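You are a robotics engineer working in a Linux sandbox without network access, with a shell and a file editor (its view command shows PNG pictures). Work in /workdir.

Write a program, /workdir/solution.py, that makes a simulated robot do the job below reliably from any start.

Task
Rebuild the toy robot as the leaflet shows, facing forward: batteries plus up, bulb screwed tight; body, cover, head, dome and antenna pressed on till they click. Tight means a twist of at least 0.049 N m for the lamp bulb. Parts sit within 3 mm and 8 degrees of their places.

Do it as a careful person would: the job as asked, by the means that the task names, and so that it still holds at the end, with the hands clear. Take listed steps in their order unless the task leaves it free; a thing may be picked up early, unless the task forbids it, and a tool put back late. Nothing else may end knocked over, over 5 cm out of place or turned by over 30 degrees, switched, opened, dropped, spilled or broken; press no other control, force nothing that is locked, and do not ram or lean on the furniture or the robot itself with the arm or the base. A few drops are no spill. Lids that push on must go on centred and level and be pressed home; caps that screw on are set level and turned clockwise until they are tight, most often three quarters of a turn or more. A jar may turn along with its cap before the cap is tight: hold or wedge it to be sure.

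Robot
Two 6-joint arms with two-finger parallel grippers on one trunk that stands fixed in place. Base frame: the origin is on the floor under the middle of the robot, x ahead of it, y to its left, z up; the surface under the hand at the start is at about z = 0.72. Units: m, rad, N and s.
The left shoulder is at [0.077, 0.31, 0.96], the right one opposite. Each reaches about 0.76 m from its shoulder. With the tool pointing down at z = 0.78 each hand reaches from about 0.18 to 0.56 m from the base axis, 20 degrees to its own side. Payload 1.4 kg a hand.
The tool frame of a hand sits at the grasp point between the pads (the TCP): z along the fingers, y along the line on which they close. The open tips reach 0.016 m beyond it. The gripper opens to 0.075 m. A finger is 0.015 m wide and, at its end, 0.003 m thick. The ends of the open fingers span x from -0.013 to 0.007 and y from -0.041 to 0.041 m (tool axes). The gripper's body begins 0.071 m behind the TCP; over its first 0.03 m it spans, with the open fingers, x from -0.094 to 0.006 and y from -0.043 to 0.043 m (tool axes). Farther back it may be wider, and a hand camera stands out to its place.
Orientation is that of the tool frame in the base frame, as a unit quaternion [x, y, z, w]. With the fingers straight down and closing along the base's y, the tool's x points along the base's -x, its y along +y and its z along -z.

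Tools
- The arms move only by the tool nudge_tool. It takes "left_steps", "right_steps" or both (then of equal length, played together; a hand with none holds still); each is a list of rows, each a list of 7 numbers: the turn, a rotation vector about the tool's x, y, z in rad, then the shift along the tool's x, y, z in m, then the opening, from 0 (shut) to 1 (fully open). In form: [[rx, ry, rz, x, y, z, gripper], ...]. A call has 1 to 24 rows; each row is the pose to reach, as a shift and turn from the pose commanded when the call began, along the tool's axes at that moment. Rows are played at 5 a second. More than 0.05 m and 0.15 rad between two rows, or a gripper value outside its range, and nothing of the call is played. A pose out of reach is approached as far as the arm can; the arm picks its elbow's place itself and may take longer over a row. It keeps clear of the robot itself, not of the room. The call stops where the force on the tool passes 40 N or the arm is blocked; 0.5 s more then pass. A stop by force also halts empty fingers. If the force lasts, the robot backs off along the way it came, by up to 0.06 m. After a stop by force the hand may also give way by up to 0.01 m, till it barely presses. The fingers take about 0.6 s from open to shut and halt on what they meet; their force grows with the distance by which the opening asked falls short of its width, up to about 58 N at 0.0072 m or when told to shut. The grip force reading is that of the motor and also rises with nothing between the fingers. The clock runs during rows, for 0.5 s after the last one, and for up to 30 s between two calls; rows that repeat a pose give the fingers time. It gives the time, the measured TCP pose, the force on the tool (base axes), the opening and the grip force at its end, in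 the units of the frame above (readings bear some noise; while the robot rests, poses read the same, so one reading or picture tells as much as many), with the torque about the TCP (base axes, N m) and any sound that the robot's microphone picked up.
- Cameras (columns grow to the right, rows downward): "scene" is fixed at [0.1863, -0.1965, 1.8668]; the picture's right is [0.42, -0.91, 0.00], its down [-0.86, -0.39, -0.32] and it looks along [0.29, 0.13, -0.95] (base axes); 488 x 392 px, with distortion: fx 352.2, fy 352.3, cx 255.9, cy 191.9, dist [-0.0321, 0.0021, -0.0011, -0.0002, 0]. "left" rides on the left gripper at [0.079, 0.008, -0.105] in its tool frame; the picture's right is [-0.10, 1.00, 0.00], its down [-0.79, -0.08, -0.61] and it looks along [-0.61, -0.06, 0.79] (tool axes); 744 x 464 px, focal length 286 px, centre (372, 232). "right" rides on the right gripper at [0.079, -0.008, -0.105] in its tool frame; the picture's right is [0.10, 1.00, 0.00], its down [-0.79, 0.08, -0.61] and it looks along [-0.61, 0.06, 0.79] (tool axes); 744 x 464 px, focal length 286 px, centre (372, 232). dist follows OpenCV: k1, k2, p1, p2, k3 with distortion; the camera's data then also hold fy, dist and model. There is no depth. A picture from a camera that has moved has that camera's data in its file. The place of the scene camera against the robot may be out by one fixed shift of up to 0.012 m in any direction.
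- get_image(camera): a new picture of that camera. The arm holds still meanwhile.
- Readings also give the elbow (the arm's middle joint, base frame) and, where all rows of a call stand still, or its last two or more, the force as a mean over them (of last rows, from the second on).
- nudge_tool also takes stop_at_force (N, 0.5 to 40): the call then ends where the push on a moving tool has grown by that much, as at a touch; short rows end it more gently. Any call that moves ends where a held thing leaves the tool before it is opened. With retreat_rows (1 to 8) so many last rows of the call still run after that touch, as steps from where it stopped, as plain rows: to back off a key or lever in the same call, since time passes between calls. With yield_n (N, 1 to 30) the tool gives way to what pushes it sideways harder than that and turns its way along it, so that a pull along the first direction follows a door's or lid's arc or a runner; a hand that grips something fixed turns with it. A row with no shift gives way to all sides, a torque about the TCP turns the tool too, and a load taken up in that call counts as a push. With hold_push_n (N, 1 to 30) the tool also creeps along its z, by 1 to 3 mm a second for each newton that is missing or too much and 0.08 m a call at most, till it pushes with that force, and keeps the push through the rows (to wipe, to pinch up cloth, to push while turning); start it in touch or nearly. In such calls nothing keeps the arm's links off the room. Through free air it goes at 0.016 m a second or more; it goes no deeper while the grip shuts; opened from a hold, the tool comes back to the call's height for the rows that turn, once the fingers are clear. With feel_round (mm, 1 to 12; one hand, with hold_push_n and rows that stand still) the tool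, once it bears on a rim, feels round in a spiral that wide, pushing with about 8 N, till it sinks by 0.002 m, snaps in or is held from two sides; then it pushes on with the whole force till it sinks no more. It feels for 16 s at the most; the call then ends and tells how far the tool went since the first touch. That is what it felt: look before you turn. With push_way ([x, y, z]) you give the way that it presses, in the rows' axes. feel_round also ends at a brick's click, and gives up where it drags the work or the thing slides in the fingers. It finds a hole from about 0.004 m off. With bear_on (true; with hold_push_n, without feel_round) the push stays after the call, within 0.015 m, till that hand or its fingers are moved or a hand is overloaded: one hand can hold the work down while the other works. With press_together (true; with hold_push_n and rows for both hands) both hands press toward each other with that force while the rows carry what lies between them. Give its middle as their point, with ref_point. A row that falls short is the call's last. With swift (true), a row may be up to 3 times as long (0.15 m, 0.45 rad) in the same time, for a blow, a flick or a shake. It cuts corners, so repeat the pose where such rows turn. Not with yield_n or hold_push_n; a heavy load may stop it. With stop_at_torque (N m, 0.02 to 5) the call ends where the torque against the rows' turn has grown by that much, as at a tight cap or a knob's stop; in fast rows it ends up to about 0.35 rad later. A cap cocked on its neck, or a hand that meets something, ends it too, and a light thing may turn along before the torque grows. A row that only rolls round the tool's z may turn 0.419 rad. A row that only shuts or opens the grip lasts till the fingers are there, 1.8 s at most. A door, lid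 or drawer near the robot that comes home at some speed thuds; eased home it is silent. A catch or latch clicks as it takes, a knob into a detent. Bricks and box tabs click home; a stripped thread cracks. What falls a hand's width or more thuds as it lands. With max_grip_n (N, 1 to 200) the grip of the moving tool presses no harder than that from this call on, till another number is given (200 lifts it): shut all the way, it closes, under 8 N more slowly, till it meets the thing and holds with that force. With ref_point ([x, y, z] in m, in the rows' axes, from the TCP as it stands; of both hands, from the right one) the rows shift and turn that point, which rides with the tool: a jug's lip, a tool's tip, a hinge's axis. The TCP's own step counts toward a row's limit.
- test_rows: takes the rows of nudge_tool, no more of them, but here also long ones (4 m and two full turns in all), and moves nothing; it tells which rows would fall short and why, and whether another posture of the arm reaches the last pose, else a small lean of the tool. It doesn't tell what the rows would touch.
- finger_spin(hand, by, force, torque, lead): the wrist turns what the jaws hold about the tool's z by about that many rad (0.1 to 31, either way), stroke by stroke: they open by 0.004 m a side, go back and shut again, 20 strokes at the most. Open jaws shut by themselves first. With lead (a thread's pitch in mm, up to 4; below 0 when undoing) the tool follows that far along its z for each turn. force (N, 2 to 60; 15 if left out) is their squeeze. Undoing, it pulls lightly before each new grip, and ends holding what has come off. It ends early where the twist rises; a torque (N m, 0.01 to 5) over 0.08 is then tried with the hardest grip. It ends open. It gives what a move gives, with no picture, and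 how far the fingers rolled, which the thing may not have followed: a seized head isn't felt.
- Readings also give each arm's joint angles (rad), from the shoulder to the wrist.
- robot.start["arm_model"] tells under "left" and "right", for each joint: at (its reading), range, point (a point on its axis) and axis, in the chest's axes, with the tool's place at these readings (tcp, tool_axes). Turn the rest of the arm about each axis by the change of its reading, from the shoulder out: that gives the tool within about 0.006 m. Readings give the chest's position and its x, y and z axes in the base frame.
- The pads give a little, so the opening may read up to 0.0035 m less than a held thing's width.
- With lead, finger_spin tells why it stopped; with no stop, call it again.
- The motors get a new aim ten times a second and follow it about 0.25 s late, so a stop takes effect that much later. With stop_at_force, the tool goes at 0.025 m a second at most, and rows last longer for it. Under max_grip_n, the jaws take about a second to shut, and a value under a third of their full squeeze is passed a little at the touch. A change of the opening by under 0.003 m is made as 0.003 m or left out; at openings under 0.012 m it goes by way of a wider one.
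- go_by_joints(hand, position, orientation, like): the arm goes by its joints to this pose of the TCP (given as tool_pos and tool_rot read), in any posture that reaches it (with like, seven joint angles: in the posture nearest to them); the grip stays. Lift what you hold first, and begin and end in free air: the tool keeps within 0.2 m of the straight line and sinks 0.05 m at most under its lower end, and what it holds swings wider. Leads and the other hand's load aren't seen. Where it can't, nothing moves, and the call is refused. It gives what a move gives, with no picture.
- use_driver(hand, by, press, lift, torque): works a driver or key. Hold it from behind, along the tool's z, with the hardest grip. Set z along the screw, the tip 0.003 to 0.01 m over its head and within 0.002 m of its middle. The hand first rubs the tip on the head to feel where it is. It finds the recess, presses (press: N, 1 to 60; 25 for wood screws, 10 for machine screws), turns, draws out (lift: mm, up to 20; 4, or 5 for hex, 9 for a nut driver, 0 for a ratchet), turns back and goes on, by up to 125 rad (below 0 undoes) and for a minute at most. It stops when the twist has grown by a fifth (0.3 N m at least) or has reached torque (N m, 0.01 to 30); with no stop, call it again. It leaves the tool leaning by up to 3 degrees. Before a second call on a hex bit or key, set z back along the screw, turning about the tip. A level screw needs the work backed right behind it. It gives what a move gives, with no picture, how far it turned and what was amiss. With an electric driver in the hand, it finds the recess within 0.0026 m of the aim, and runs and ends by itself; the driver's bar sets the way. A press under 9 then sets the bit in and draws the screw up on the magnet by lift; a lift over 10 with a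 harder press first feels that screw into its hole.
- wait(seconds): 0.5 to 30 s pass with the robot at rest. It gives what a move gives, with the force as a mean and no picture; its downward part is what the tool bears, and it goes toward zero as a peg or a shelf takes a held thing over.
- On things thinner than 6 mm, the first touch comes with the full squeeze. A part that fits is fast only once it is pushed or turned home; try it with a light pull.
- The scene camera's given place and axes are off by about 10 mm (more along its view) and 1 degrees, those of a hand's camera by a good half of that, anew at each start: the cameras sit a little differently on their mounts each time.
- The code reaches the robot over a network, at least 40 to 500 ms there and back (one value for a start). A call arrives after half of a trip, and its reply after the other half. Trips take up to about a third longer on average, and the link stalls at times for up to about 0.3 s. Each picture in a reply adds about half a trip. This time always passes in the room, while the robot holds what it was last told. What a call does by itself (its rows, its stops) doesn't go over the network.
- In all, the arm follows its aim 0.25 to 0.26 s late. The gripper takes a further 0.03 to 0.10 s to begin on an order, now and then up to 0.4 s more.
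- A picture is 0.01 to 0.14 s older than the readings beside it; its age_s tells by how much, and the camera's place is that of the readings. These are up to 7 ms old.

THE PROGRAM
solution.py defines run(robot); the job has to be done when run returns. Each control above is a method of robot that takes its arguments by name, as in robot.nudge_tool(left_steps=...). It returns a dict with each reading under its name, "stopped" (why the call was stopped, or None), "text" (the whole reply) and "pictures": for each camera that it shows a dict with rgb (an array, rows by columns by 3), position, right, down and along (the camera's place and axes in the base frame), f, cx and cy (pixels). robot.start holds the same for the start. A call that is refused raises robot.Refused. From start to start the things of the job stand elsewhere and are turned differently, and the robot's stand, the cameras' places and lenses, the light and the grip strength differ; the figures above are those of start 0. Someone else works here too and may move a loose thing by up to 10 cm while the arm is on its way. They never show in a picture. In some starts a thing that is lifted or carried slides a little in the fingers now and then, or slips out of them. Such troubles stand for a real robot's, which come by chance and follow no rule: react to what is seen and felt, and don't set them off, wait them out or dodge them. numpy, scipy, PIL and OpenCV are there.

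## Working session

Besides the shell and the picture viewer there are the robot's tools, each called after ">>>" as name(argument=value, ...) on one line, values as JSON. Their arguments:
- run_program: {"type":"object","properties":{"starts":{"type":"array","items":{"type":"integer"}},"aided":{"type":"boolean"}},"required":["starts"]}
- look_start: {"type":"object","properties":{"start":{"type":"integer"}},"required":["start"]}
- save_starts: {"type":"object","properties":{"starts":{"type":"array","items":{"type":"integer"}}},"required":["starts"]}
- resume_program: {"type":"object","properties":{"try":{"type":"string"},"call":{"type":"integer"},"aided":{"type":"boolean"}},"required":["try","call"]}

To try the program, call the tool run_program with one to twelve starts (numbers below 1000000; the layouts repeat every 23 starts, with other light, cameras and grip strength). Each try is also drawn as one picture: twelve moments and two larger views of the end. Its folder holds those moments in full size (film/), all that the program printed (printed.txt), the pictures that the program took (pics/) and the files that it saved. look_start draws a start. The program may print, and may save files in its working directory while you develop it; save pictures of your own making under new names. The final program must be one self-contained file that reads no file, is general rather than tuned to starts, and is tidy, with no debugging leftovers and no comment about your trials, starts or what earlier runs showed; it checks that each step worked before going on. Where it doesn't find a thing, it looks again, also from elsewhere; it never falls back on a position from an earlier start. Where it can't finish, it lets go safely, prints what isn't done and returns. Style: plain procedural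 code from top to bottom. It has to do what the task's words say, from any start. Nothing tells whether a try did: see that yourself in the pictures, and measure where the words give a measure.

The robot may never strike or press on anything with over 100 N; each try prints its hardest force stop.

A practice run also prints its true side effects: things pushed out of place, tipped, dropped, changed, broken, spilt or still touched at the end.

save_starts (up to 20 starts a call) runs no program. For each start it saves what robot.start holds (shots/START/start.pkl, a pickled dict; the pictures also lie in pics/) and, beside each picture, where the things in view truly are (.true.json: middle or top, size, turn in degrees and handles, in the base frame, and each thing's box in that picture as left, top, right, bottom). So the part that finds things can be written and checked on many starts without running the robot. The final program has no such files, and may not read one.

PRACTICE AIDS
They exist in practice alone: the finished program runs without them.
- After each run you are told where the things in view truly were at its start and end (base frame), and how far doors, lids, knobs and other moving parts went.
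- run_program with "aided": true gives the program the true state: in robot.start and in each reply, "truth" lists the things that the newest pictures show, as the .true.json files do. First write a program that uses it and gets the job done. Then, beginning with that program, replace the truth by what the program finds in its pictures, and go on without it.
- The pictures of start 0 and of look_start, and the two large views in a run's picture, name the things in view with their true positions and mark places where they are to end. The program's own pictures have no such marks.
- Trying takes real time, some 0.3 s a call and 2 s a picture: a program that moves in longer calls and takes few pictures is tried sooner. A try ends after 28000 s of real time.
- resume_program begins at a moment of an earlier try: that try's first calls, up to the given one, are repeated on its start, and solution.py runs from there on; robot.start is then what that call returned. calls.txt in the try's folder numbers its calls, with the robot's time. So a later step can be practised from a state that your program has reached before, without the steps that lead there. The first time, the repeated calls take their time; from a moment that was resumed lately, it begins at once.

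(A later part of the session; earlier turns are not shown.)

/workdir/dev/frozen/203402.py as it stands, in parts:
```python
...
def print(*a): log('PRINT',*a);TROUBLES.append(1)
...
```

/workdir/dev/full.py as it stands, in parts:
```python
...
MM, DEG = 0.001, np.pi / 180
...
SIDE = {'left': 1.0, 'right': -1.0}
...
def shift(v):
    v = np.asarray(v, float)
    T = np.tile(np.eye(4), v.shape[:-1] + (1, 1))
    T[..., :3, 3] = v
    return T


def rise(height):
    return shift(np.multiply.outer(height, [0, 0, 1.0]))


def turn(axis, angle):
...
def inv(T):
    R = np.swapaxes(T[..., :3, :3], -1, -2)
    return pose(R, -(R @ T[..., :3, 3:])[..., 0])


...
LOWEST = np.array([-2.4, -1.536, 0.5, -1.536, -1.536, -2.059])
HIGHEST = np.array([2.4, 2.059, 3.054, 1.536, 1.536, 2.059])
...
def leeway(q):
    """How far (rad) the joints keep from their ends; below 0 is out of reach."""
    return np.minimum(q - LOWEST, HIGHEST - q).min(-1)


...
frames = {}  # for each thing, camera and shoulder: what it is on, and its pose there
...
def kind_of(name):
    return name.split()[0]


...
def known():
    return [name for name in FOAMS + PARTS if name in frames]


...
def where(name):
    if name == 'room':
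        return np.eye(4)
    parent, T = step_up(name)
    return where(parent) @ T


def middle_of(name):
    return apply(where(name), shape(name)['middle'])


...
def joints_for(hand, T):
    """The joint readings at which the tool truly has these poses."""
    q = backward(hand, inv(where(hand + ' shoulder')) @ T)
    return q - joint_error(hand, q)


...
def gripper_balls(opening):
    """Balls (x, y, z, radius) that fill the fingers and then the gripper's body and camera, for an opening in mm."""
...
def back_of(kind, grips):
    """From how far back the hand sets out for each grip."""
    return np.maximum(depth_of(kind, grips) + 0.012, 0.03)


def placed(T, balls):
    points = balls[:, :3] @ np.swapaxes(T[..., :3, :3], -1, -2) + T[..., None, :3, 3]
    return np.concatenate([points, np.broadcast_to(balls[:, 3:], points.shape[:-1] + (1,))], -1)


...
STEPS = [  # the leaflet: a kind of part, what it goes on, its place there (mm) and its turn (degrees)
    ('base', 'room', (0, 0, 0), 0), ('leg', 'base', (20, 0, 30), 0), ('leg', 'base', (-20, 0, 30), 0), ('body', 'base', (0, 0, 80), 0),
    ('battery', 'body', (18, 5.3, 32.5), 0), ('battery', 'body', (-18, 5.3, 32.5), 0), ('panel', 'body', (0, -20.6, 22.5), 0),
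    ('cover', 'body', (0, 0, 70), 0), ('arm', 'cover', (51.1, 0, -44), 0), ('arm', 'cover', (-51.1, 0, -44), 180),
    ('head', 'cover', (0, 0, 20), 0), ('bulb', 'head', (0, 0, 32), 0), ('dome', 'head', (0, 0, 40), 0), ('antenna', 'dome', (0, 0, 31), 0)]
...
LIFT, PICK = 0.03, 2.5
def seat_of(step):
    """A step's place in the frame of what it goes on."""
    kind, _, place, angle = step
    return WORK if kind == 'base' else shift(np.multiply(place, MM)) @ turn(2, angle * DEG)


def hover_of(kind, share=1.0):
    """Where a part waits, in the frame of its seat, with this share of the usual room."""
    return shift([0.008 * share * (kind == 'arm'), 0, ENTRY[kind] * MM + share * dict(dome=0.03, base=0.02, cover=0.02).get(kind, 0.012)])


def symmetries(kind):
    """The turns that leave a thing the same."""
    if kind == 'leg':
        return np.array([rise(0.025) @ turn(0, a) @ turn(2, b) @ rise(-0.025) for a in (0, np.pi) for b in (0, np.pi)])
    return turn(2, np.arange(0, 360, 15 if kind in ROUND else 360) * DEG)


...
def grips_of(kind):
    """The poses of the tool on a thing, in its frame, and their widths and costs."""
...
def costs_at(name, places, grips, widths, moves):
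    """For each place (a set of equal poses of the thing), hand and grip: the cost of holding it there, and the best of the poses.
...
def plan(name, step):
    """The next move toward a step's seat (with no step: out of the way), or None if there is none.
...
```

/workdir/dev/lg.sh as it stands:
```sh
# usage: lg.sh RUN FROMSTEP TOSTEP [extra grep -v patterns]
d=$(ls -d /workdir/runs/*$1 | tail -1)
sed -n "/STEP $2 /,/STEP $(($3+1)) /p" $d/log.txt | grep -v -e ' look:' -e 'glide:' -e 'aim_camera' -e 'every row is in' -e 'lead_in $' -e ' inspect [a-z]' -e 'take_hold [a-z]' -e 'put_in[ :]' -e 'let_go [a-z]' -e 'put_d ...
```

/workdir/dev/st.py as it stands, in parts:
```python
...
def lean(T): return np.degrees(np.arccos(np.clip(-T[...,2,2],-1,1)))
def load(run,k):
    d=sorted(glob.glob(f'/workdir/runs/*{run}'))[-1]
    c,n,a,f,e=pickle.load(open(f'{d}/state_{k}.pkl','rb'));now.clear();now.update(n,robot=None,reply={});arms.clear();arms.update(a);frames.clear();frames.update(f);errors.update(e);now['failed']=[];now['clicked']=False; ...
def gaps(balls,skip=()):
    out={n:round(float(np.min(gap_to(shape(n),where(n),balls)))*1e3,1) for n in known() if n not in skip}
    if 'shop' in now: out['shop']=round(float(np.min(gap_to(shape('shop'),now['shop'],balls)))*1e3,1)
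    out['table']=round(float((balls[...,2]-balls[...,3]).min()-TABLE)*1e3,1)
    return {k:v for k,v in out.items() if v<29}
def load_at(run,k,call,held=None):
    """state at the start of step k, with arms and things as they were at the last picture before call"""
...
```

View /workdir/runs/023_start36/film.png

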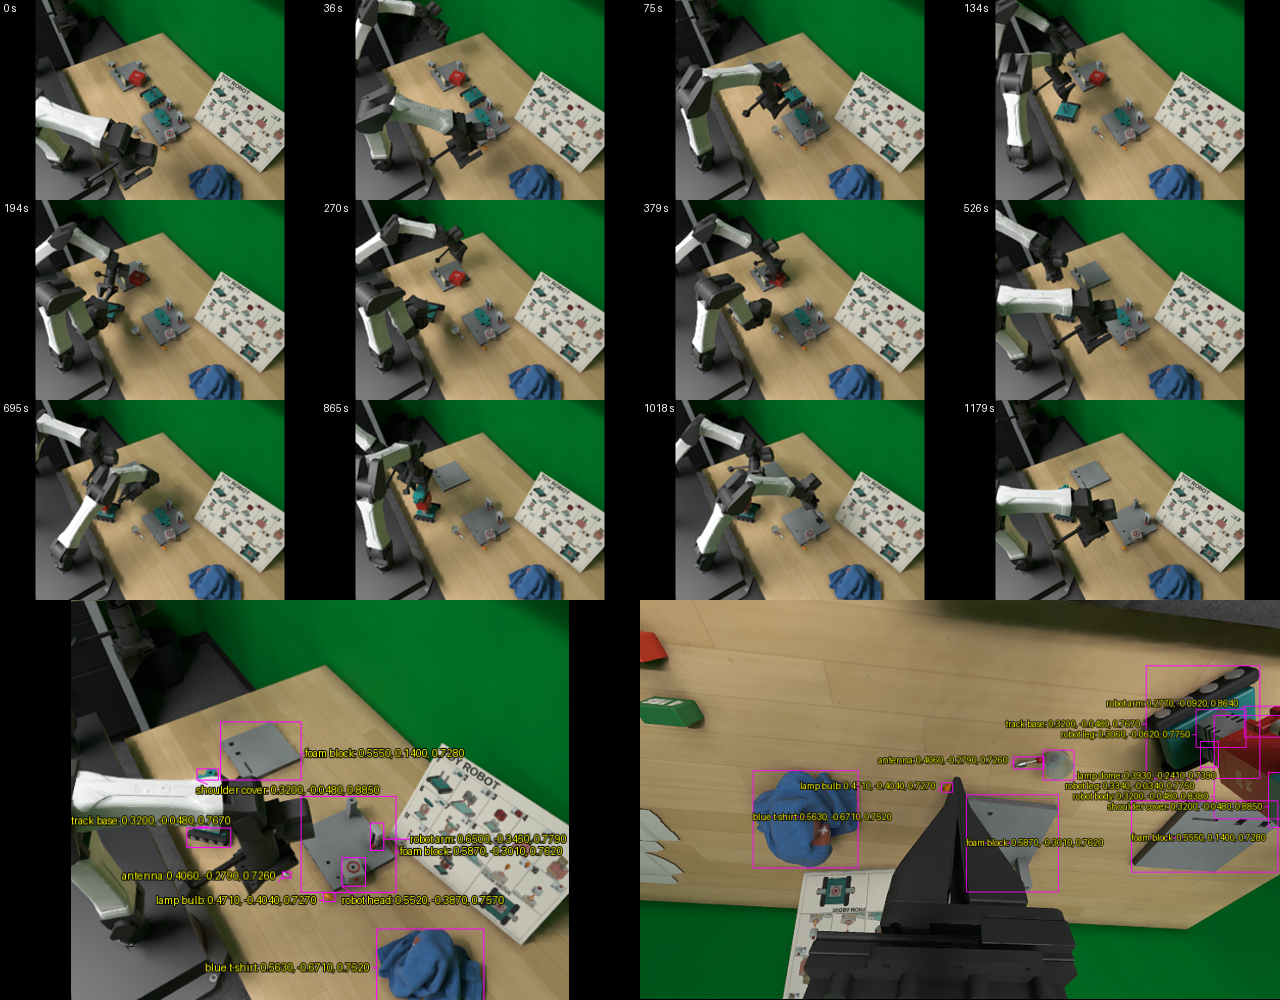

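```bash
cd /workdir; export OMP_NUM_THREADS=1 OPENBLAS_NUM_THREADS=1; cat > tmp/a.py <<'E'
exec(open('dev/st.py').read())
for run,call in (('023_start36',484),('023_start58',494),('023_start38',530),('023_start41',560),('023_start30',495)):
    load(run,9)
    d=f'/workdir/runs/{run}';REC,SNAP=pickle.load(open(d+'/rec.pkl','rb'))
    load_at(run,9,call)
    name=[n for n in known() if kind_of(n)=='arm' and not frames[n].get('home')][0]
    grips,widths,extra=grips_of('arm')
    st=costs_at(name,(where(name)@symmetries('arm'))[None],grips,widths,[rise(LIFT)])[0][0]
    seat=where('cover')@seat_of(STEPS[9]);hover=seat@hover_of('arm')@inv(seat)
    en=costs_at(name,(seat@symmetries('arm'))[None],grips,widths,[hover])[0][0]
    print(run,name,np.round(middle_of(name)*1e3),'cover',np.round(where('cover')[:3,3]*1e3), 'yaw',np.degrees(np.arctan2(where('cover')[1,0],where('cover')[0,0])).round(1))
    for h in range(2):
        for g in np.flatnonzero(np.isfinite(st[h])):
            T=seat@grips[g];q=joints_for(list(SIDE)[h],np.array([T,hover@T,T@rise(-back_of('arm',grips[g]))]))
            print('  ',h,g,'w',widths[g]*1e3,'lean',lean(where(name)@grips[g]).round(),'cost',st[h,g].round(1),'seat',en[h,g].round(1),'leeway',leeway(q).round(3),np.minimum(q-LOWEST,HIGHEST-q).argmin(1), gaps(placed(T,gripper_balls(47)),[name]))
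E
python tmp/a.py
```

```text
023_start36 arm 2 [ 621. -311.  779.] cover [316. -41. 870.] yaw -134.2
   1 1093 w 40.0 lean 23.0 cost 2.2 seat inf leeway [0.19 0.06 0.06] [3 3 3] {'body': 6.6, 'battery 2': 10.6, 'panel': 14.8, 'cover': -4.3}
   1 1094 w 40.0 lean 31.0 cost 1.6 seat inf leeway [ 0.15  0.01 -0.  ] [3 3 3] {'body': 6.7, 'battery 2': 11.1, 'panel': 14.7, 'cover': -4.3}
   1 1095 w 40.0 lean 38.0 cost 1.8 seat inf leeway [ 0.08 -0.05 -0.08] [3 3 3] {'body': 7.0, 'battery 2': 11.6, 'panel': 14.9, 'cover': -4.3}
   1 1096 w 40.0 lean 46.0 cost 1.9 seat inf leeway [-0.   -0.14 -0.18] [3 3 3] {'body': 7.5, 'battery 2': 12.0, 'panel': 15.5, 'cover': -4.3}
   1 1097 w 40.0 lean 53.0 cost 2.1 seat inf leeway [-0.12 -0.26 -0.32] [3 3 3] {'body': 8.2, 'battery 2': 12.5, 'panel': 15.7, 'cover': -4.2}
   1 1098 w 40.0 lean 61.0 cost 2.4 seat inf leeway [-0.28 -0.42 -0.5 ] [3 3 3] {'body': 9.1, 'battery 2': 12.8, 'panel': 15.6, 'cover': -3.7}
   1 1099 w 40.0 lean 68.0 cost 2.7 seat inf leeway [-0.49 -0.67 -0.79] [3 3 3] {'body': 10.2, 'battery 2': 13.1, 'panel': 15.3, 'cover': -3.6}
   1 1136 w 40.0 lean 23.0 cost 1.9 seat inf leeway [0.17 0.03 0.04] [3 3 3] {'body': 13.0, 'battery 2': 13.0, 'panel': 19.3, 'cover': -1.7}
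   1 1137 w 40.0 lean 31.0 cost 1.6 seat inf leeway [ 0.12 -0.02 -0.02] [3 3 3] {'body': 12.7, 'battery 2': 12.9, 'panel': 19.7, 'cover': -2.0}
   1 1138 w 40.0 lean 38.0 cost 1.7 seat inf leeway [ 0.05 -0.09 -0.1 ] [3 3 3] {'body': 12.4, 'battery 2': 12.9, 'panel': 20.2, 'cover': -2.3}
   1 1139 w 40.0 lean 46.0 cost 1.9 seat inf leeway [-0.04 -0.18 -0.2 ] [3 3 3] {'body': 12.3, 'battery 2': 13.0, 'panel': 20.9, 'cover': -2.4}
   1 1140 w 40.0 lean 53.0 cost 2.1 seat inf leeway [-0.16 -0.3  -0.33] [3 3 3] {'body': 12.3, 'battery 2': 13.2, 'panel': 21.2, 'cover': -2.4}
   1 1141 w 40.0 lean 61.0 cost 2.4 seat inf leeway [-0.32 -0.48 -0.52] [3 3 3] {'body': 12.5, 'battery 2': 13.5, 'panel': 21.1, 'cover': -2.3}
   1 1142 w 40.0 lean 68.0 cost 2.6 seat inf leeway [-0.54 -0.74 -0.86] [3 3 3] {'body': 12.7, 'battery 2': 13.6, 'panel': 20.7, 'cover': -2.1}
   1 1183 w 40.0 lean 23.0 cost 1.3 seat inf leeway [0.16 0.02 0.03] [3 3 3] {'body': 15.3, 'battery 2': 14.5, 'panel': 21.2, 'cover': 0.6}
   1 1184 w 40.0 lean 31.0 cost 1.1 seat inf leeway [ 0.11 -0.03 -0.03] [3 3 3] {'body': 14.8, 'battery 2': 14.2, 'panel': 21.7, 'cover': 0.1}
   1 1185 w 40.0 lean 38.0 cost 1.4 seat inf leeway [ 0.04 -0.1  -0.11] [3 3 3] {'body': 14.4, 'battery 2': 13.9, 'panel': 22.4, 'cover': -0.3}
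   1 1186 w 40.0 lean 46.0 cost 1.6 seat inf leeway [-0.05 -0.19 -0.21] [3 3 3] {'body': 14.1, 'battery 2': 13.8, 'panel': 23.0, 'cover': -0.6}
   1 1187 w 40.0 lean 53.0 cost 1.9 seat inf leeway [-0.17 -0.32 -0.35] [3 3 3] {'body': 13.8, 'battery 2': 13.7, 'panel': 23.3, 'cover': -0.9}
   1 1188 w 40.0 lean 61.0 cost 2.2 seat inf leeway [-0.33 -0.5  -0.54] [3 3 3] {'body': 13.7, 'battery 2': 13.7, 'panel': 23.3, 'cover': -1.1}
   1 1189 w 40.0 lean 68.0 cost 2.5 seat inf leeway [-0.56 -0.79 -0.87] [3 3 3] {'body': 13.6, 'battery 2': 13.8, 'panel': 22.9, 'cover': -1.1}
   1 1232 w 40.0 lean 31.0 cost 0.5 seat inf leeway [ 0.1  -0.04 -0.03] [3 3 3] {'body': 17.3, 'battery 2': 16.3, 'panel': 21.7, 'cover': 2.6}
   1 1233 w 40.0 lean 38.0 cost 0.7 seat inf leeway [ 0.04 -0.11 -0.11] [3 3 3] {'body': 17.3, 'battery 2': 16.4, 'panel': 22.7, 'cover': 2.5}
   1 1234 w 40.0 lean 46.0 cost 0.9 seat inf leeway [-0.05 -0.2  -0.22] [3 3 3] {'body': 17.3, 'battery 2': 16.4, 'panel': 23.4, 'cover': 2.5}
   1 1235 w 40.0 lean 53.0 cost 1.1 seat inf leeway [-0.17 -0.33 -0.36] [3 3 3] {'body': 17.3, 'battery 2': 16.5, 'panel': 23.7, 'cover': 2.6}
   1 1236 w 40.0 lean 61.0 cost 1.3 seat inf leeway [-0.34 -0.51 -0.55] [3 3 3] {'body': 17.4, 'battery 2': 16.6, 'panel': 23.7, 'cover': 2.7}
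   1 1237 w 40.0 lean 68.0 cost 1.6 seat inf leeway [-0.56 -0.82 -0.88] [3 3 3] {'body': 17.5, 'battery 2': 16.7, 'panel': 23.5, 'cover': 2.8}
   1 1279 w 40.0 lean 23.0 cost 1.2 seat inf leeway [0.15 0.01 0.03] [3 3 3] {'body': 14.4, 'battery 2': 13.9, 'panel': 22.9, 'cover': -0.3}
   1 1280 w 40.0 lean 31.0 cost 1.4 seat inf leeway [ 0.1  -0.04 -0.03] [3 3 3] {'body': 13.4, 'battery 2': 13.3, 'panel': 23.0, 'cover': -1.2}
   1 1281 w 40.0 lean 38.0 cost 1.7 seat inf leeway [ 0.04 -0.1  -0.11] [3 3 3] {'body': 12.6, 'battery 2': 12.7, 'panel': 23.3, 'cover': -2.0}
   1 1282 w 40.0 lean 46.0 cost 2.0 seat inf leeway [-0.05 -0.2  -0.21] [3 3 3] {'body': 11.9, 'battery 2': 12.3, 'panel': 23.5, 'cover': -2.8}
   1 1283 w 40.0 lean 53.0 cost 2.2 seat inf leeway [-0.17 -0.32 -0.35] [3 3 3] {'body': 11.3, 'battery 2': 12.0, 'panel': 23.8, 'cover': -3.4}
   1 1284 w 40.0 lean 61.0 cost 2.4 seat inf leeway [-0.33 -0.5  -0.54] [3 3 3] {'body': 10.9, 'battery 2': 11.8, 'panel': 23.7, 'cover': -3.6}
   1 1285 w 40.0 lean 68.0 cost 2.7 seat inf leeway [-0.56 -0.79 -0.87] [3 3 3] {'body': 10.6, 'battery 2': 11.8, 'panel': 23.3, 'cover': -3.6}
023_start58 arm 2 [ 628. -258.  780.] cover [313. -38. 870.] yaw -134.1
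   1 1094 w 40.0 lean 31.0 cost 1.4 seat inf leeway [ 0.08 -0.06 -0.07] [3 3 3] {'body': 6.7, 'battery 1': 11.9, 'panel': 14.4, 'cover': -4.3}
   1 1095 w 40.0 lean 39.0 cost 1.6 seat inf leeway [ 0.02 -0.13 -0.15] [3 3 3] {'body': 7.0, 'battery 1': 12.2, 'panel': 14.7, 'cover': -4.3}
   1 1096 w 40.0 lean 46.0 cost 1.8 seat inf leeway [-0.07 -0.22 -0.26] [3 3 3] {'body': 7.5, 'battery 1': 12.6, 'panel': 15.2, 'cover': -4.3}
   1 1097 w 40.0 lean 54.0 cost 2.0 seat inf leeway [-0.18 -0.34 -0.4 ] [3 3 3] {'body': 8.2, 'battery 1': 13.2, 'panel': 15.4, 'cover': -4.2}
   1 1098 w 40.0 lean 61.0 cost 2.2 seat inf leeway [-0.35 -0.52 -0.61] [3 3 3] {'body': 9.1, 'battery 1': 13.3, 'panel': 15.3, 'cover': -3.7}
   1 1099 w 40.0 lean 69.0 cost 2.5 seat inf leeway [-0.58 -0.84 -0.89] [3 3 3] {'body': 10.2, 'battery 1': 13.6, 'panel': 14.9, 'cover': -3.6}
   1 1137 w 40.0 lean 31.0 cost 1.5 seat inf leeway [ 0.05 -0.1  -0.09] [3 3 3] {'body': 12.7, 'battery 1': 13.5, 'panel': 19.5, 'cover': -2.0}
   1 1138 w 40.0 lean 39.0 cost 1.6 seat inf leeway [-0.01 -0.17 -0.17] [3 3 3] {'body': 12.4, 'battery 1': 13.5, 'panel': 20.0, 'cover': -2.3}
   1 1139 w 40.0 lean 46.0 cost 1.8 seat inf leeway [-0.1  -0.26 -0.27] [3 3 3] {'body': 12.3, 'battery 1': 13.6, 'panel': 20.6, 'cover': -2.4}
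   1 1140 w 40.0 lean 54.0 cost 2.0 seat inf leeway [-0.23 -0.39 -0.42] [3 3 3] {'body': 12.3, 'battery 1': 13.8, 'panel': 20.9, 'cover': -2.4}
   1 1141 w 40.0 lean 61.0 cost 2.3 seat inf leeway [-0.39 -0.59 -0.64] [3 3 3] {'body': 12.5, 'battery 1': 14.1, 'panel': 20.7, 'cover': -2.3}
   1 1142 w 40.0 lean 69.0 cost 2.6 seat inf leeway [-0.64 -0.86 -0.89] [3 3 3] {'body': 12.7, 'battery 1': 14.1, 'panel': 20.3, 'cover': -2.1}
   1 1184 w 40.0 lean 31.0 cost 1.1 seat inf leeway [ 0.04 -0.11 -0.1 ] [3 3 3] {'body': 14.8, 'battery 1': 14.7, 'panel': 21.5, 'cover': 0.1}
   1 1185 w 40.0 lean 39.0 cost 1.4 seat inf leeway [-0.03 -0.18 -0.18] [3 3 3] {'body': 14.4, 'battery 1': 14.5, 'panel': 22.1, 'cover': -0.3}
   1 1186 w 40.0 lean 46.0 cost 1.6 seat inf leeway [-0.12 -0.28 -0.29] [3 3 3] {'body': 14.1, 'battery 1': 14.3, 'panel': 22.8, 'cover': -0.6}
   1 1187 w 40.0 lean 54.0 cost 1.9 seat inf leeway [-0.24 -0.41 -0.44] [3 3 3] {'body': 13.8, 'battery 1': 14.3, 'panel': 23.0, 'cover': -0.9}
   1 1188 w 40.0 lean 61.0 cost 2.2 seat inf leeway [-0.41 -0.62 -0.68] [3 3 3] {'body': 13.7, 'battery 1': 14.3, 'panel': 22.9, 'cover': -1.1}
   1 1189 w 40.0 lean 69.0 cost 2.5 seat inf leeway [-0.66 -0.87 -0.9 ] [3 3 3] {'body': 13.6, 'battery 1': 14.4, 'panel': 22.4, 'cover': -1.1}
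   1 1232 w 40.0 lean 31.0 cost 0.6 seat inf leeway [ 0.04 -0.11 -0.11] [3 3 3] {'body': 17.3, 'battery 1': 16.8, 'panel': 21.6, 'cover': 2.6}
   1 1233 w 40.0 lean 39.0 cost 0.7 seat inf leeway [-0.03 -0.18 -0.18] [3 3 3] {'body': 17.3, 'battery 1': 16.8, 'panel': 22.5, 'cover': 2.5}
   1 1234 w 40.0 lean 46.0 cost 0.9 seat inf leeway [-0.12 -0.28 -0.29] [3 3 3] {'body': 17.3, 'battery 1': 16.8, 'panel': 23.2, 'cover': 2.5}
   1 1235 w 40.0 lean 54.0 cost 1.1 seat inf leeway [-0.24 -0.42 -0.45] [3 3 3] {'body': 17.3, 'battery 1': 16.9, 'panel': 23.4, 'cover': 2.6}
   1 1236 w 40.0 lean 61.0 cost 1.4 seat inf leeway [-0.42 -0.64 -0.69] [3 3 3] {'body': 17.4, 'battery 1': 17.0, 'panel': 23.3, 'cover': 2.7}
   1 1237 w 40.0 lean 69.0 cost 1.6 seat inf leeway [-0.67 -0.87 -0.9 ] [3 3 3] {'body': 17.5, 'battery 1': 17.1, 'panel': 23.2, 'cover': 2.8}
   1 1280 w 40.0 lean 31.0 cost 1.4 seat inf leeway [ 0.04 -0.11 -0.1 ] [3 3 3] {'body': 13.4, 'battery 1': 13.8, 'panel': 22.7, 'cover': -1.2}
   1 1281 w 40.0 lean 39.0 cost 1.7 seat inf leeway [-0.03 -0.18 -0.18] [3 3 3] {'body': 12.6, 'battery 1': 13.3, 'panel': 23.0, 'cover': -2.0}
   1 1282 w 40.0 lean 46.0 cost 1.8 seat inf leeway [-0.12 -0.28 -0.29] [3 3 3] {'body': 11.9, 'battery 1': 12.9, 'panel': 23.2, 'cover': -2.8}
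   1 1283 w 40.0 lean 54.0 cost 2.1 seat inf leeway [-0.24 -0.41 -0.44] [3 3 3] {'body': 11.3, 'battery 1': 12.6, 'panel': 23.5, 'cover': -3.4}
   1 1284 w 40.0 lean 61.0 cost 2.3 seat inf leeway [-0.41 -0.63 -0.68] [3 3 3] {'body': 10.9, 'battery 1': 12.5, 'panel': 23.3, 'cover': -3.6}
   1 1285 w 40.0 lean 69.0 cost 2.6 seat inf leeway [-0.66 -0.86 -0.9 ] [3 3 3] {'body': 10.6, 'battery 1': 12.4, 'panel': 22.9, 'cover': -3.6}
023_start38 arm 2 [ 636. -409.  780.] cover [318. -43. 870.] yaw -134.2
   1 1094 w 40.0 lean 31.0 cost 1.6 seat inf leeway [0.19 0.05 0.04] [3 3 3] {'body': 6.7, 'battery 2': 11.5, 'panel': 13.9, 'cover': -4.3}
   1 1095 w 40.0 lean 38.0 cost 1.7 seat inf leeway [ 0.13 -0.   -0.03] [3 3 3] {'body': 7.0, 'battery 2': 12.0, 'panel': 14.2, 'cover': -4.3}
   1 1096 w 40.0 lean 46.0 cost 1.9 seat inf leeway [ 0.05 -0.08 -0.12] [3 3 3] {'body': 7.5, 'battery 2': 12.4, 'panel': 14.6, 'cover': -4.3}
   1 1097 w 40.0 lean 53.0 cost 2.1 seat inf leeway [-0.06 -0.19 -0.25] [3 3 3] {'body': 8.3, 'battery 2': 13.0, 'panel': 14.8, 'cover': -4.2}
   1 1098 w 40.0 lean 61.0 cost 2.3 seat inf leeway [-0.21 -0.34 -0.42] [3 3 3] {'body': 9.1, 'battery 2': 13.3, 'panel': 14.6, 'cover': -3.7}
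   1 1099 w 40.0 lean 68.0 cost 2.6 seat inf leeway [-0.41 -0.56 -0.64] [3 3 3] {'body': 10.2, 'battery 2': 13.5, 'panel': 14.2, 'cover': -3.6}
   1 1137 w 40.0 lean 31.0 cost 1.6 seat inf leeway [0.16 0.02 0.02] [3 3 3] {'body': 12.7, 'battery 2': 13.3, 'panel': 18.8, 'cover': -2.0}
   1 1138 w 40.0 lean 38.0 cost 1.8 seat inf leeway [ 0.1  -0.04 -0.04] [3 3 3] {'body': 12.5, 'battery 2': 13.3, 'panel': 19.4, 'cover': -2.3}
   1 1139 w 40.0 lean 46.0 cost 2.0 seat inf leeway [ 0.01 -0.12 -0.14] [3 3 3] {'body': 12.4, 'battery 2': 13.4, 'panel': 19.9, 'cover': -2.4}
   1 1140 w 40.0 lean 53.0 cost 2.2 seat inf leeway [-0.1  -0.23 -0.27] [3 3 3] {'body': 12.4, 'battery 2': 13.6, 'panel': 20.1, 'cover': -2.4}
   1 1141 w 40.0 lean 61.0 cost 2.4 seat inf leeway [-0.25 -0.39 -0.43] [3 3 3] {'body': 12.5, 'battery 2': 13.9, 'panel': 20.0, 'cover': -2.3}
   1 1142 w 40.0 lean 68.0 cost 2.6 seat inf leeway [-0.46 -0.61 -0.66] [3 3 3] {'body': 12.8, 'battery 2': 14.0, 'panel': 19.5, 'cover': -2.1}
   1 1184 w 40.0 lean 31.0 cost 1.1 seat inf leeway [0.15 0.01 0.01] [3 3 3] {'body': 14.8, 'battery 2': 14.6, 'panel': 20.9, 'cover': 0.1}
   1 1185 w 40.0 lean 38.0 cost 1.4 seat inf leeway [ 0.09 -0.05 -0.06] [3 3 3] {'body': 14.4, 'battery 2': 14.3, 'panel': 21.5, 'cover': -0.3}
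   1 1186 w 40.0 lean 46.0 cost 1.6 seat inf leeway [ 0.   -0.13 -0.15] [3 3 3] {'body': 14.1, 'battery 2': 14.2, 'panel': 22.0, 'cover': -0.6}
   1 1187 w 40.0 lean 53.0 cost 1.9 seat inf leeway [-0.11 -0.25 -0.28] [3 3 3] {'body': 13.9, 'battery 2': 14.1, 'panel': 22.3, 'cover': -0.9}
   1 1188 w 40.0 lean 61.0 cost 2.2 seat inf leeway [-0.26 -0.41 -0.45] [3 3 3] {'body': 13.7, 'battery 2': 14.1, 'panel': 22.1, 'cover': -1.1}
   1 1189 w 40.0 lean 68.0 cost 2.5 seat inf leeway [-0.47 -0.63 -0.68] [3 3 3] {'body': 13.7, 'battery 2': 14.2, 'panel': 21.6, 'cover': -1.1}
   1 1232 w 40.0 lean 31.0 cost 0.5 seat inf leeway [0.14 0.01 0.01] [3 3 3] {'body': 17.3, 'battery 2': 16.7, 'panel': 21.1, 'cover': 2.6}
   1 1233 w 40.0 lean 38.0 cost 0.7 seat inf leeway [ 0.08 -0.06 -0.06] [3 3 3] {'body': 17.3, 'battery 2': 16.8, 'panel': 21.9, 'cover': 2.5}
   1 1234 w 40.0 lean 46.0 cost 0.8 seat inf leeway [-0.   -0.14 -0.16] [3 3 3] {'body': 17.3, 'battery 2': 16.8, 'panel': 22.4, 'cover': 2.5}
   1 1235 w 40.0 lean 53.0 cost 1.1 seat inf leeway [-0.11 -0.25 -0.28] [3 3 3] {'body': 17.4, 'battery 2': 16.9, 'panel': 22.7, 'cover': 2.6}
   1 1236 w 40.0 lean 61.0 cost 1.3 seat inf leeway [-0.27 -0.41 -0.46] [3 3 3] {'body': 17.5, 'battery 2': 17.0, 'panel': 22.5, 'cover': 2.7}
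   1 1237 w 40.0 lean 68.0 cost 1.6 seat inf leeway [-0.48 -0.64 -0.69] [3 3 3] {'body': 17.6, 'battery 2': 17.1, 'panel': 22.4, 'cover': 2.8}
   1 1280 w 40.0 lean 31.0 cost 1.5 seat inf leeway [0.14 0.01 0.01] [3 3 3] {'body': 13.5, 'battery 2': 13.6, 'panel': 22.0, 'cover': -1.2}
   1 1281 w 40.0 lean 38.0 cost 1.8 seat inf leeway [ 0.08 -0.05 -0.06] [3 3 3] {'body': 12.6, 'battery 2': 13.1, 'panel': 22.2, 'cover': -2.0}
   1 1282 w 40.0 lean 46.0 cost 2.1 seat inf leeway [ 0.   -0.14 -0.15] [3 3 3] {'body': 11.9, 'battery 2': 12.6, 'panel': 22.5, 'cover': -2.8}
   1 1283 w 40.0 lean 53.0 cost 2.3 seat inf leeway [-0.11 -0.25 -0.28] [3 3 3] {'body': 11.3, 'battery 2': 12.3, 'panel': 22.7, 'cover': -3.4}
   1 1284 w 40.0 lean 61.0 cost 2.5 seat inf leeway [-0.26 -0.41 -0.45] [3 3 3] {'body': 10.9, 'battery 2': 12.2, 'panel': 22.6, 'cover': -3.6}
   1 1285 w 40.0 lean 68.0 cost 2.8 seat inf leeway [-0.47 -0.63 -0.68] [3 3 3] {'body': 10.6, 'battery 2': 12.2, 'panel': 22.0, 'cover': -3.6}
023_start41 arm 2 [ 625. -376.  780.] cover [318. -39. 870.] yaw -134.6
   1 1094 w 40.0 lean 31.0 cost 1.5 seat inf leeway [0.16 0.02 0.01] [3 3 3] {'body': 6.9, 'battery 2': 11.6, 'panel': 14.9, 'cover': -4.3}
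   1 1095 w 40.0 lean 39.0 cost 1.7 seat inf leeway [ 0.1  -0.04 -0.06] [3 3 3] {'body': 7.2, 'battery 2': 12.0, 'panel': 15.1, 'cover': -4.3}
   1 1096 w 40.0 lean 46.0 cost 1.8 seat inf leeway [ 0.02 -0.12 -0.16] [3 3 3] {'body': 7.6, 'battery 2': 12.4, 'panel': 15.5, 'cover': -4.3}
   1 1097 w 40.0 lean 54.0 cost 2.1 seat inf leeway [-0.08 -0.23 -0.29] [3 3 3] {'body': 8.3, 'battery 2': 13.0, 'panel': 15.8, 'cover': -4.2}
   1 1098 w 40.0 lean 61.0 cost 2.3 seat inf leeway [-0.23 -0.39 -0.47] [3 3 3] {'body': 9.2, 'battery 2': 13.2, 'panel': 15.8, 'cover': -3.7}
   1 1099 w 40.0 lean 69.0 cost 2.6 seat inf leeway [-0.45 -0.62 -0.75] [3 3 3] {'body': 10.3, 'battery 2': 13.4, 'panel': 15.5, 'cover': -3.6}
   1 1137 w 40.0 lean 31.0 cost 1.5 seat inf leeway [ 0.13 -0.01 -0.01] [3 3 3] {'body': 12.8, 'battery 2': 13.3, 'panel': 19.7, 'cover': -2.0}
   1 1138 w 40.0 lean 39.0 cost 1.7 seat inf leeway [ 0.07 -0.07 -0.08] [3 3 3] {'body': 12.6, 'battery 2': 13.3, 'panel': 20.2, 'cover': -2.3}
   1 1139 w 40.0 lean 46.0 cost 1.9 seat inf leeway [-0.01 -0.16 -0.17] [3 3 3] {'body': 12.5, 'battery 2': 13.4, 'panel': 20.9, 'cover': -2.4}
   1 1140 w 40.0 lean 54.0 cost 2.1 seat inf leeway [-0.12 -0.27 -0.3 ] [3 3 3] {'body': 12.5, 'battery 2': 13.6, 'panel': 21.2, 'cover': -2.4}
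   1 1141 w 40.0 lean 61.0 cost 2.3 seat inf leeway [-0.28 -0.44 -0.48] [3 3 3] {'body': 12.6, 'battery 2': 13.9, 'panel': 21.2, 'cover': -2.3}
   1 1142 w 40.0 lean 69.0 cost 2.6 seat inf leeway [-0.5  -0.71 -0.82] [3 3 3] {'body': 12.9, 'battery 2': 13.9, 'panel': 20.9, 'cover': -2.1}
   1 1184 w 40.0 lean 31.0 cost 1.1 seat inf leeway [ 0.12 -0.03 -0.02] [3 3 3] {'body': 15.0, 'battery 2': 14.5, 'panel': 21.7, 'cover': 0.1}
   1 1185 w 40.0 lean 39.0 cost 1.3 seat inf leeway [ 0.06 -0.09 -0.09] [3 3 3] {'body': 14.6, 'battery 2': 14.3, 'panel': 22.3, 'cover': -0.3}
   1 1186 w 40.0 lean 46.0 cost 1.6 seat inf leeway [-0.02 -0.17 -0.19] [3 3 3] {'body': 14.2, 'battery 2': 14.1, 'panel': 23.0, 'cover': -0.6}
   1 1187 w 40.0 lean 54.0 cost 1.9 seat inf leeway [-0.14 -0.29 -0.32] [3 3 3] {'body': 14.0, 'battery 2': 14.1, 'panel': 23.3, 'cover': -0.9}
   1 1188 w 40.0 lean 61.0 cost 2.2 seat inf leeway [-0.29 -0.46 -0.51] [3 3 3] {'body': 13.8, 'battery 2': 14.1, 'panel': 23.3, 'cover': -1.1}
   1 1189 w 40.0 lean 69.0 cost 2.4 seat inf leeway [-0.51 -0.77 -0.83] [3 3 3] {'body': 13.8, 'battery 2': 14.2, 'panel': 23.0, 'cover': -1.1}
   1 1232 w 40.0 lean 31.0 cost 0.5 seat inf leeway [ 0.11 -0.03 -0.02] [3 3 3] {'body': 17.5, 'battery 2': 16.6, 'panel': 21.6, 'cover': 2.6}
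   1 1233 w 40.0 lean 39.0 cost 0.7 seat inf leeway [ 0.06 -0.09 -0.09] [3 3 3] {'body': 17.4, 'battery 2': 16.7, 'panel': 22.7, 'cover': 2.5}
   1 1234 w 40.0 lean 46.0 cost 0.9 seat inf leeway [-0.03 -0.18 -0.19] [3 3 3] {'body': 17.4, 'battery 2': 16.7, 'panel': 23.4, 'cover': 2.5}
   1 1235 w 40.0 lean 54.0 cost 1.1 seat inf leeway [-0.14 -0.3  -0.33] [3 3 3] {'body': 17.5, 'battery 2': 16.8, 'panel': 23.7, 'cover': 2.6}
   1 1236 w 40.0 lean 61.0 cost 1.3 seat inf leeway [-0.3  -0.47 -0.51] [3 3 3] {'body': 17.6, 'battery 2': 16.9, 'panel': 23.7, 'cover': 2.7}
   1 1237 w 40.0 lean 69.0 cost 1.6 seat inf leeway [-0.52 -0.8  -0.84] [3 3 3] {'body': 17.7, 'battery 2': 17.0, 'panel': 23.6, 'cover': 2.8}
   1 1280 w 40.0 lean 31.0 cost 1.4 seat inf leeway [ 0.12 -0.03 -0.02] [3 3 3] {'body': 13.6, 'battery 2': 13.6, 'panel': 23.0, 'cover': -1.2}
   1 1281 w 40.0 lean 39.0 cost 1.7 seat inf leeway [ 0.06 -0.09 -0.09] [3 3 3] {'body': 12.8, 'battery 2': 13.0, 'panel': 23.3, 'cover': -2.0}
   1 1282 w 40.0 lean 46.0 cost 1.9 seat inf leeway [-0.03 -0.17 -0.19] [3 3 3] {'body': 12.1, 'battery 2': 12.6, 'panel': 23.5, 'cover': -2.8}
   1 1283 w 40.0 lean 54.0 cost 2.1 seat inf leeway [-0.14 -0.29 -0.32] [3 3 3] {'body': 11.5, 'battery 2': 12.3, 'panel': 23.8, 'cover': -3.4}
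   1 1284 w 40.0 lean 61.0 cost 2.4 seat inf leeway [-0.29 -0.46 -0.51] [3 3 3] {'body': 11.0, 'battery 2': 12.2, 'panel': 23.8, 'cover': -3.6}
   1 1285 w 40.0 lean 69.0 cost 2.7 seat inf leeway [-0.51 -0.77 -0.83] [3 3 3] {'body': 10.7, 'battery 2': 12.2, 'panel': 23.4, 'cover': -3.6}
023_start30 arm 2 [ 625. -322.  779.] cover [321. -40. 870.] yaw -135.2
   1 1093 w 40.0 lean 23.0 cost 1.7 seat inf leeway [0.23 0.09 0.09] [3 3 3] {'body': 6.9, 'battery 2': 11.1, 'panel': 14.9, 'cover': -4.3}
   1 1094 w 40.0 lean 31.0 cost 1.6 seat inf leeway [0.19 0.06 0.04] [3 3 3] {'body': 7.0, 'battery 2': 11.6, 'panel': 14.8, 'cover': -4.3}
   1 1095 w 40.0 lean 38.0 cost 1.8 seat inf leeway [ 0.13 -0.   -0.03] [3 3 3] {'body': 7.3, 'battery 2': 11.9, 'panel': 15.1, 'cover': -4.3}
   1 1096 w 40.0 lean 46.0 cost 1.9 seat inf leeway [ 0.06 -0.08 -0.12] [3 3 3] {'body': 7.8, 'battery 2': 12.3, 'panel': 15.6, 'cover': -4.3}
   1 1097 w 40.0 lean 53.0 cost 2.2 seat inf leeway [-0.05 -0.19 -0.24] [3 3 3] {'body': 8.4, 'battery 2': 12.9, 'panel': 15.7, 'cover': -4.2}
   1 1136 w 40.0 lean 23.0 cost 1.5 seat inf leeway [0.2  0.06 0.07] [3 3 3] {'body': 13.3, 'battery 2': 13.4, 'panel': 19.3, 'cover': -1.7}
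   1 1137 w 40.0 lean 31.0 cost 1.6 seat inf leeway [0.16 0.02 0.03] [3 3 3] {'body': 12.9, 'battery 2': 13.2, 'panel': 19.7, 'cover': -2.0}
   1 1138 w 40.0 lean 38.0 cost 1.8 seat inf leeway [ 0.1  -0.04 -0.04] [3 3 3] {'body': 12.7, 'battery 2': 13.2, 'panel': 20.3, 'cover': -2.3}
   1 1139 w 40.0 lean 46.0 cost 2.0 seat inf leeway [ 0.02 -0.12 -0.13] [3 3 3] {'body': 12.6, 'battery 2': 13.3, 'panel': 20.9, 'cover': -2.4}
   1 1140 w 40.0 lean 53.0 cost 2.2 seat inf leeway [-0.09 -0.23 -0.26] [3 3 3] {'body': 12.6, 'battery 2': 13.5, 'panel': 21.2, 'cover': -2.4}
   1 1141 w 40.0 lean 61.0 cost 2.4 seat inf leeway [-0.24 -0.39 -0.43] [3 3 3] {'body': 12.7, 'battery 2': 13.8, 'panel': 21.1, 'cover': -2.3}
   1 1183 w 40.0 lean 23.0 cost 0.9 seat inf leeway [0.19 0.05 0.06] [3 3 3] {'body': 15.6, 'battery 2': 14.8, 'panel': 21.2, 'cover': 0.6}
   1 1184 w 40.0 lean 31.0 cost 1.1 seat inf leeway [0.15 0.01 0.01] [3 3 3] {'body': 15.1, 'battery 2': 14.5, 'panel': 21.7, 'cover': 0.1}
   1 1185 w 40.0 lean 38.0 cost 1.4 seat inf leeway [ 0.09 -0.05 -0.05] [3 3 3] {'body': 14.7, 'battery 2': 14.3, 'panel': 22.4, 'cover': -0.3}
   1 1186 w 40.0 lean 46.0 cost 1.6 seat inf leeway [ 0.01 -0.13 -0.15] [3 3 3] {'body': 14.3, 'battery 2': 14.1, 'panel': 23.0, 'cover': -0.6}
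   1 1187 w 40.0 lean 53.0 cost 1.9 seat inf leeway [-0.1  -0.24 -0.28] [3 3 3] {'body': 14.1, 'battery 2': 14.0, 'panel': 23.3, 'cover': -0.9}
   1 1188 w 40.0 lean 61.0 cost 2.2 seat inf leeway [-0.25 -0.4  -0.45] [3 3 3] {'body': 13.9, 'battery 2': 14.0, 'panel': 23.2, 'cover': -1.1}
   1 1231 w 40.0 lean 23.0 cost 0.8 seat 1.7 leeway [0.19 0.05 0.06] [3 3 3] {'body': 17.6, 'battery 2': 16.6, 'panel': 20.7, 'cover': 2.6}
   1 1232 w 40.0 lean 31.0 cost 0.5 seat inf leeway [0.15 0.01 0.01] [3 3 3] {'body': 17.5, 'battery 2': 16.6, 'panel': 21.8, 'cover': 2.6}
   1 1233 w 40.0 lean 38.0 cost 0.7 seat inf leeway [ 0.09 -0.05 -0.06] [3 3 3] {'body': 17.5, 'battery 2': 16.6, 'panel': 22.8, 'cover': 2.5}
   1 1234 w 40.0 lean 46.0 cost 0.9 seat inf leeway [ 0.01 -0.14 -0.15] [3 3 3] {'body': 17.5, 'battery 2': 16.7, 'panel': 23.4, 'cover': 2.5}
   1 1235 w 40.0 lean 53.0 cost 1.1 seat inf leeway [-0.11 -0.25 -0.28] [3 3 3] {'body': 17.6, 'battery 2': 16.7, 'panel': 23.7, 'cover': 2.6}
   1 1236 w 40.0 lean 61.0 cost 1.3 seat inf leeway [-0.26 -0.41 -0.46] [3 3 3] {'body': 17.7, 'battery 2': 16.8, 'panel': 23.6, 'cover': 2.7}
   1 1279 w 40.0 lean 23.0 cost 1.1 seat inf leeway [0.19 0.05 0.06] [3 3 3] {'body': 14.6, 'battery 2': 14.3, 'panel': 22.8, 'cover': -0.3}
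   1 1280 w 40.0 lean 31.0 cost 1.5 seat inf leeway [0.15 0.01 0.01] [3 3 3] {'body': 13.7, 'battery 2': 13.6, 'panel': 23.0, 'cover': -1.2}
   1 1281 w 40.0 lean 38.0 cost 1.8 seat inf leeway [ 0.09 -0.05 -0.06] [3 3 3] {'body': 12.9, 'battery 2': 13.1, 'panel': 23.2, 'cover': -2.0}
   1 1282 w 40.0 lean 46.0 cost 2.0 seat inf leeway [ 0.01 -0.13 -0.15] [3 3 3] {'body': 12.2, 'battery 2': 12.7, 'panel': 23.5, 'cover': -2.8}
   1 1283 w 40.0 lean 53.0 cost 2.2 seat inf leeway [-0.1  -0.24 -0.28] [3 3 3] {'body': 11.6, 'battery 2': 12.4, 'panel': 23.8, 'cover': -3.4}
   1 1284 w 40.0 lean 61.0 cost 2.4 seat inf leeway [-0.26 -0.4  -0.45] [3 3 3] {'body': 11.1, 'battery 2': 12.2, 'panel': 23.7, 'cover': -3.6}
   1 1285 w 40.0 lean 68.0 cost 2.8 seat inf leeway [-0.47 -0.64 -0.7 ] [3 3 3] {'body': 10.8, 'battery 2': 12.2, 'panel': 23.3, 'cover': -3.6}
```

```bash
cd /workdir; export OMP_NUM_THREADS=1 OPENBLAS_NUM_THREADS=1; cat > tmp/a.py <<'E'
exec(open('dev/st.py').read())
for run,call in (('023_start36',484),('023_start58',494),('023_start38',530),('023_start41',560),('023_start30',495),('023_start54',578)):
    load_at(run,9,call)
    name=[n for n in known() if kind_of(n)=='arm' and not frames[n].get('home')][0]
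    B=frames['base']['pose'];m=shift(middle_of('base'));out=[]
    for yaw in (0,-15,-30,-45,-60):
        frames['base']['pose']=m@turn(2,yaw*DEG)@inv(m)@B
        p=plan(name,STEPS[9])
        if p:
            seat=where('cover')@seat_of(STEPS[9]);T=seat@p['grip'];q=joints_for(p['hand'],np.array([T,seat@hover_of('arm')@p['grip']]))
        out.append('%d: '%yaw+('None' if not p else '%.1f %s l%d lw%.2f'%(p['cost'],p['hand'][0],lean(T),leeway(q).min())))
    frames['base']['pose']=B
    print(run,' | '.join(out))
E
python tmp/a.py; for s in 30 62 42 47 54; do W=150 bash dev/lg.sh 023_start$s 10 10 | head -12 | grep -e turn_toy -e inspect -e Trouble -e bring; done
```

```text
023_start36 0: None | -15: 2.9 r l31 lw0.17 | -30: 2.8 r l31 lw0.38 | -45: 2.8 r l31 lw0.57 | -60: 2.8 r l31 lw0.73
023_start58 0: None | -15: 3.1 r l31 lw0.11 | -30: 2.9 r l31 lw0.33 | -45: 2.9 r l31 lw0.52 | -60: 2.9 r l31 lw0.68
023_start38 0: None | -15: 2.8 r l31 lw0.21 | -30: 2.8 r l31 lw0.42 | -45: 2.8 r l31 lw0.60 | -60: 2.8 r l31 lw0.75
023_start41 0: None | -15: 2.8 r l30 lw0.19 | -30: 2.8 r l30 lw0.39 | -45: 2.8 r l30 lw0.58 | -60: 2.8 r l30 lw0.73
023_start30 0: 3.7 r l23 lw0.05 | -15: 2.8 r l30 lw0.22 | -30: 2.8 r l30 lw0.42 | -45: 2.8 r l30 lw0.60 | -60: 2.8 r l30 lw0.76
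023_start54 0: 0.5 r l7 lw0.23 | -15: 0.5 r l7 lw0.25 | -30: 0.5 r l7 lw0.28 | -45: 0.5 r l7 lw0.32 | -60: 0.5 r l7 lw0.35
[533] turn_toy 
[540] bring 1 [-0.3 -0.1 -0.1 -1.2 -1.2 -9.1] > [-0.1 0.2 0.1 -1.0 -1.0 -0.8]
[542] bring 1 [-0.2 0.3 0.0 -1.1 -0.9 -1.0] > [-0.0 0.1 0.0 -0.0 -0.0 -0.1]
[551] inspect: base True doubt 2.2 rivals 0 est [320, -39, 767] y-94 t0 true [316, -38, 767] y-93 t0
[551] turn_toy: est [320, -39, 767] y-94 t0 true [316, -38, 767] y-93 t0
[554] inspect: head True doubt 2.8 rivals 0 est [517, -352, 757] y171 t0 true [513, -351, 757] y172 t0
[559] bring 1 [0.3 0.1 -0.1 0.2 -0.1 -9.7] > [0.3 -0.1 -0.1 0.3 -0.1 1.6]
[557] turn_toy 
[565] bring 1 [-0.1 0.2 -0.2 -1.2 0.6 -10.1] > [-0.2 0.1 0.1 -0.4 0.1 -1.6]
[568] bring 2 [-0.0 0.0 0.0 -0.9 0.2 -1.2] > [-0.0 -0.1 -0.0 0.1 0.3 0.0]
[578] inspect: base True doubt 2.1 rivals 0 est [319, -40, 767] y-93 t0 true [320, -39, 767] y-94 t0
[578] turn_toy: est [319, -40, 767] y-93 t0 true [320, -39, 767] y-94 t0
[581] inspect: head True doubt 2.8 rivals 0 est [574, -411, 749] y103 t22 true [573, -409, 749] y103 t21
[586] bring 1 [-0.2 -0.3 -0.0 1.3 -4.5 -7.5] > [-0.1 0.4 0.0 -2.0 -2.0 -1.9]
[589] bring 2 [0.1 0.5 -0.3 -2.7 -2.3 -2.1] > [0.1 0.8 -0.0 -3.8 0.4 -3.2]
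[524] turn_toy 
[532] bring 1 [0.3 -0.4 -0.1 -0.5 1.0 -7.7] > [0.2 -0.4 0.1 0.4 0.8 0.7]
[542] inspect: base True doubt 2.4 rivals 0 est [322, -43, 767] y-94 t0 true [336, -40, 767] y-93 t0
[542] turn_toy: est [322, -43, 767] y-94 t0 true [336, -40, 767] y-93 t0
[546] inspect: head True doubt 3.1 rivals 0 est [550, -417, 741] y-151 t0 true [566, -413, 741] y-151 t0
[551] bring 1 [-0.4 -0.9 -0.1 4.8 1.4 -7.6] > [-0.1 -0.4 0.3 1.3 0.5 0.2]
[574] turn_toy 
[582] bring 1 [-0.1 -0.4 -0.4 -0.4 1.1 -8.0] > [0.1 -0.3 -0.0 0.5 0.6 -1.1]
[593] inspect: base True doubt 1.9 rivals 0 est [324, -41, 767] y-93 t0 true [328, -37, 767] y-92 t0
[593] turn_toy: est [324, -41, 767] y-93 t0 true [328, -37, 767] y-92 t0
[600] inspect: head True doubt 3.4 rivals 0 est [682, -509, 742] y-93 t90 true [691, -497, 742] y-92 t90
[605] bring 1 [-0.1 -0.3 -0.2 5.1 -3.0 -2.4] > [0.3 0.2 -0.2 1.6 -2.2 -0.2]
[607] bring 1 [-0.0 -0.4 0.2 1.3 1.1 1.7] > [0.0 -0.0 0.2 -0.1 1.2 0.8]
[617] turn_toy 
[624] bring 1 [-0.2 -0.3 0.1 0.4 -0.0 -8.6] > [-0.1 -0.2 0.0 0.8 0.4 0.9]
[626] bring 1 [-0.0 -0.2 0.0 1.5 0.8 -0.7] > [-0.2 0.2 0.0 0.1 -0.1 -0.6]
[635] inspect: base True doubt 1.6 rivals 0 est [315, -38, 767] y-93 t0 true [326, -42, 767] y-92 t0
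[635] turn_toy: est [315, -38, 767] y-93 t0 true [326, -42, 767] y-92 t0
[639] inspect: head True doubt 2.2 rivals 0 est [480, -424, 741] y122 t0 true [496, -425, 741] y122 t0
[644] bring 1 [0.3 -0.2 -0.2 1.0 -1.3 -8.9] > [0.1 -0.1 -0.0 1.4 -0.1 0.2]
```

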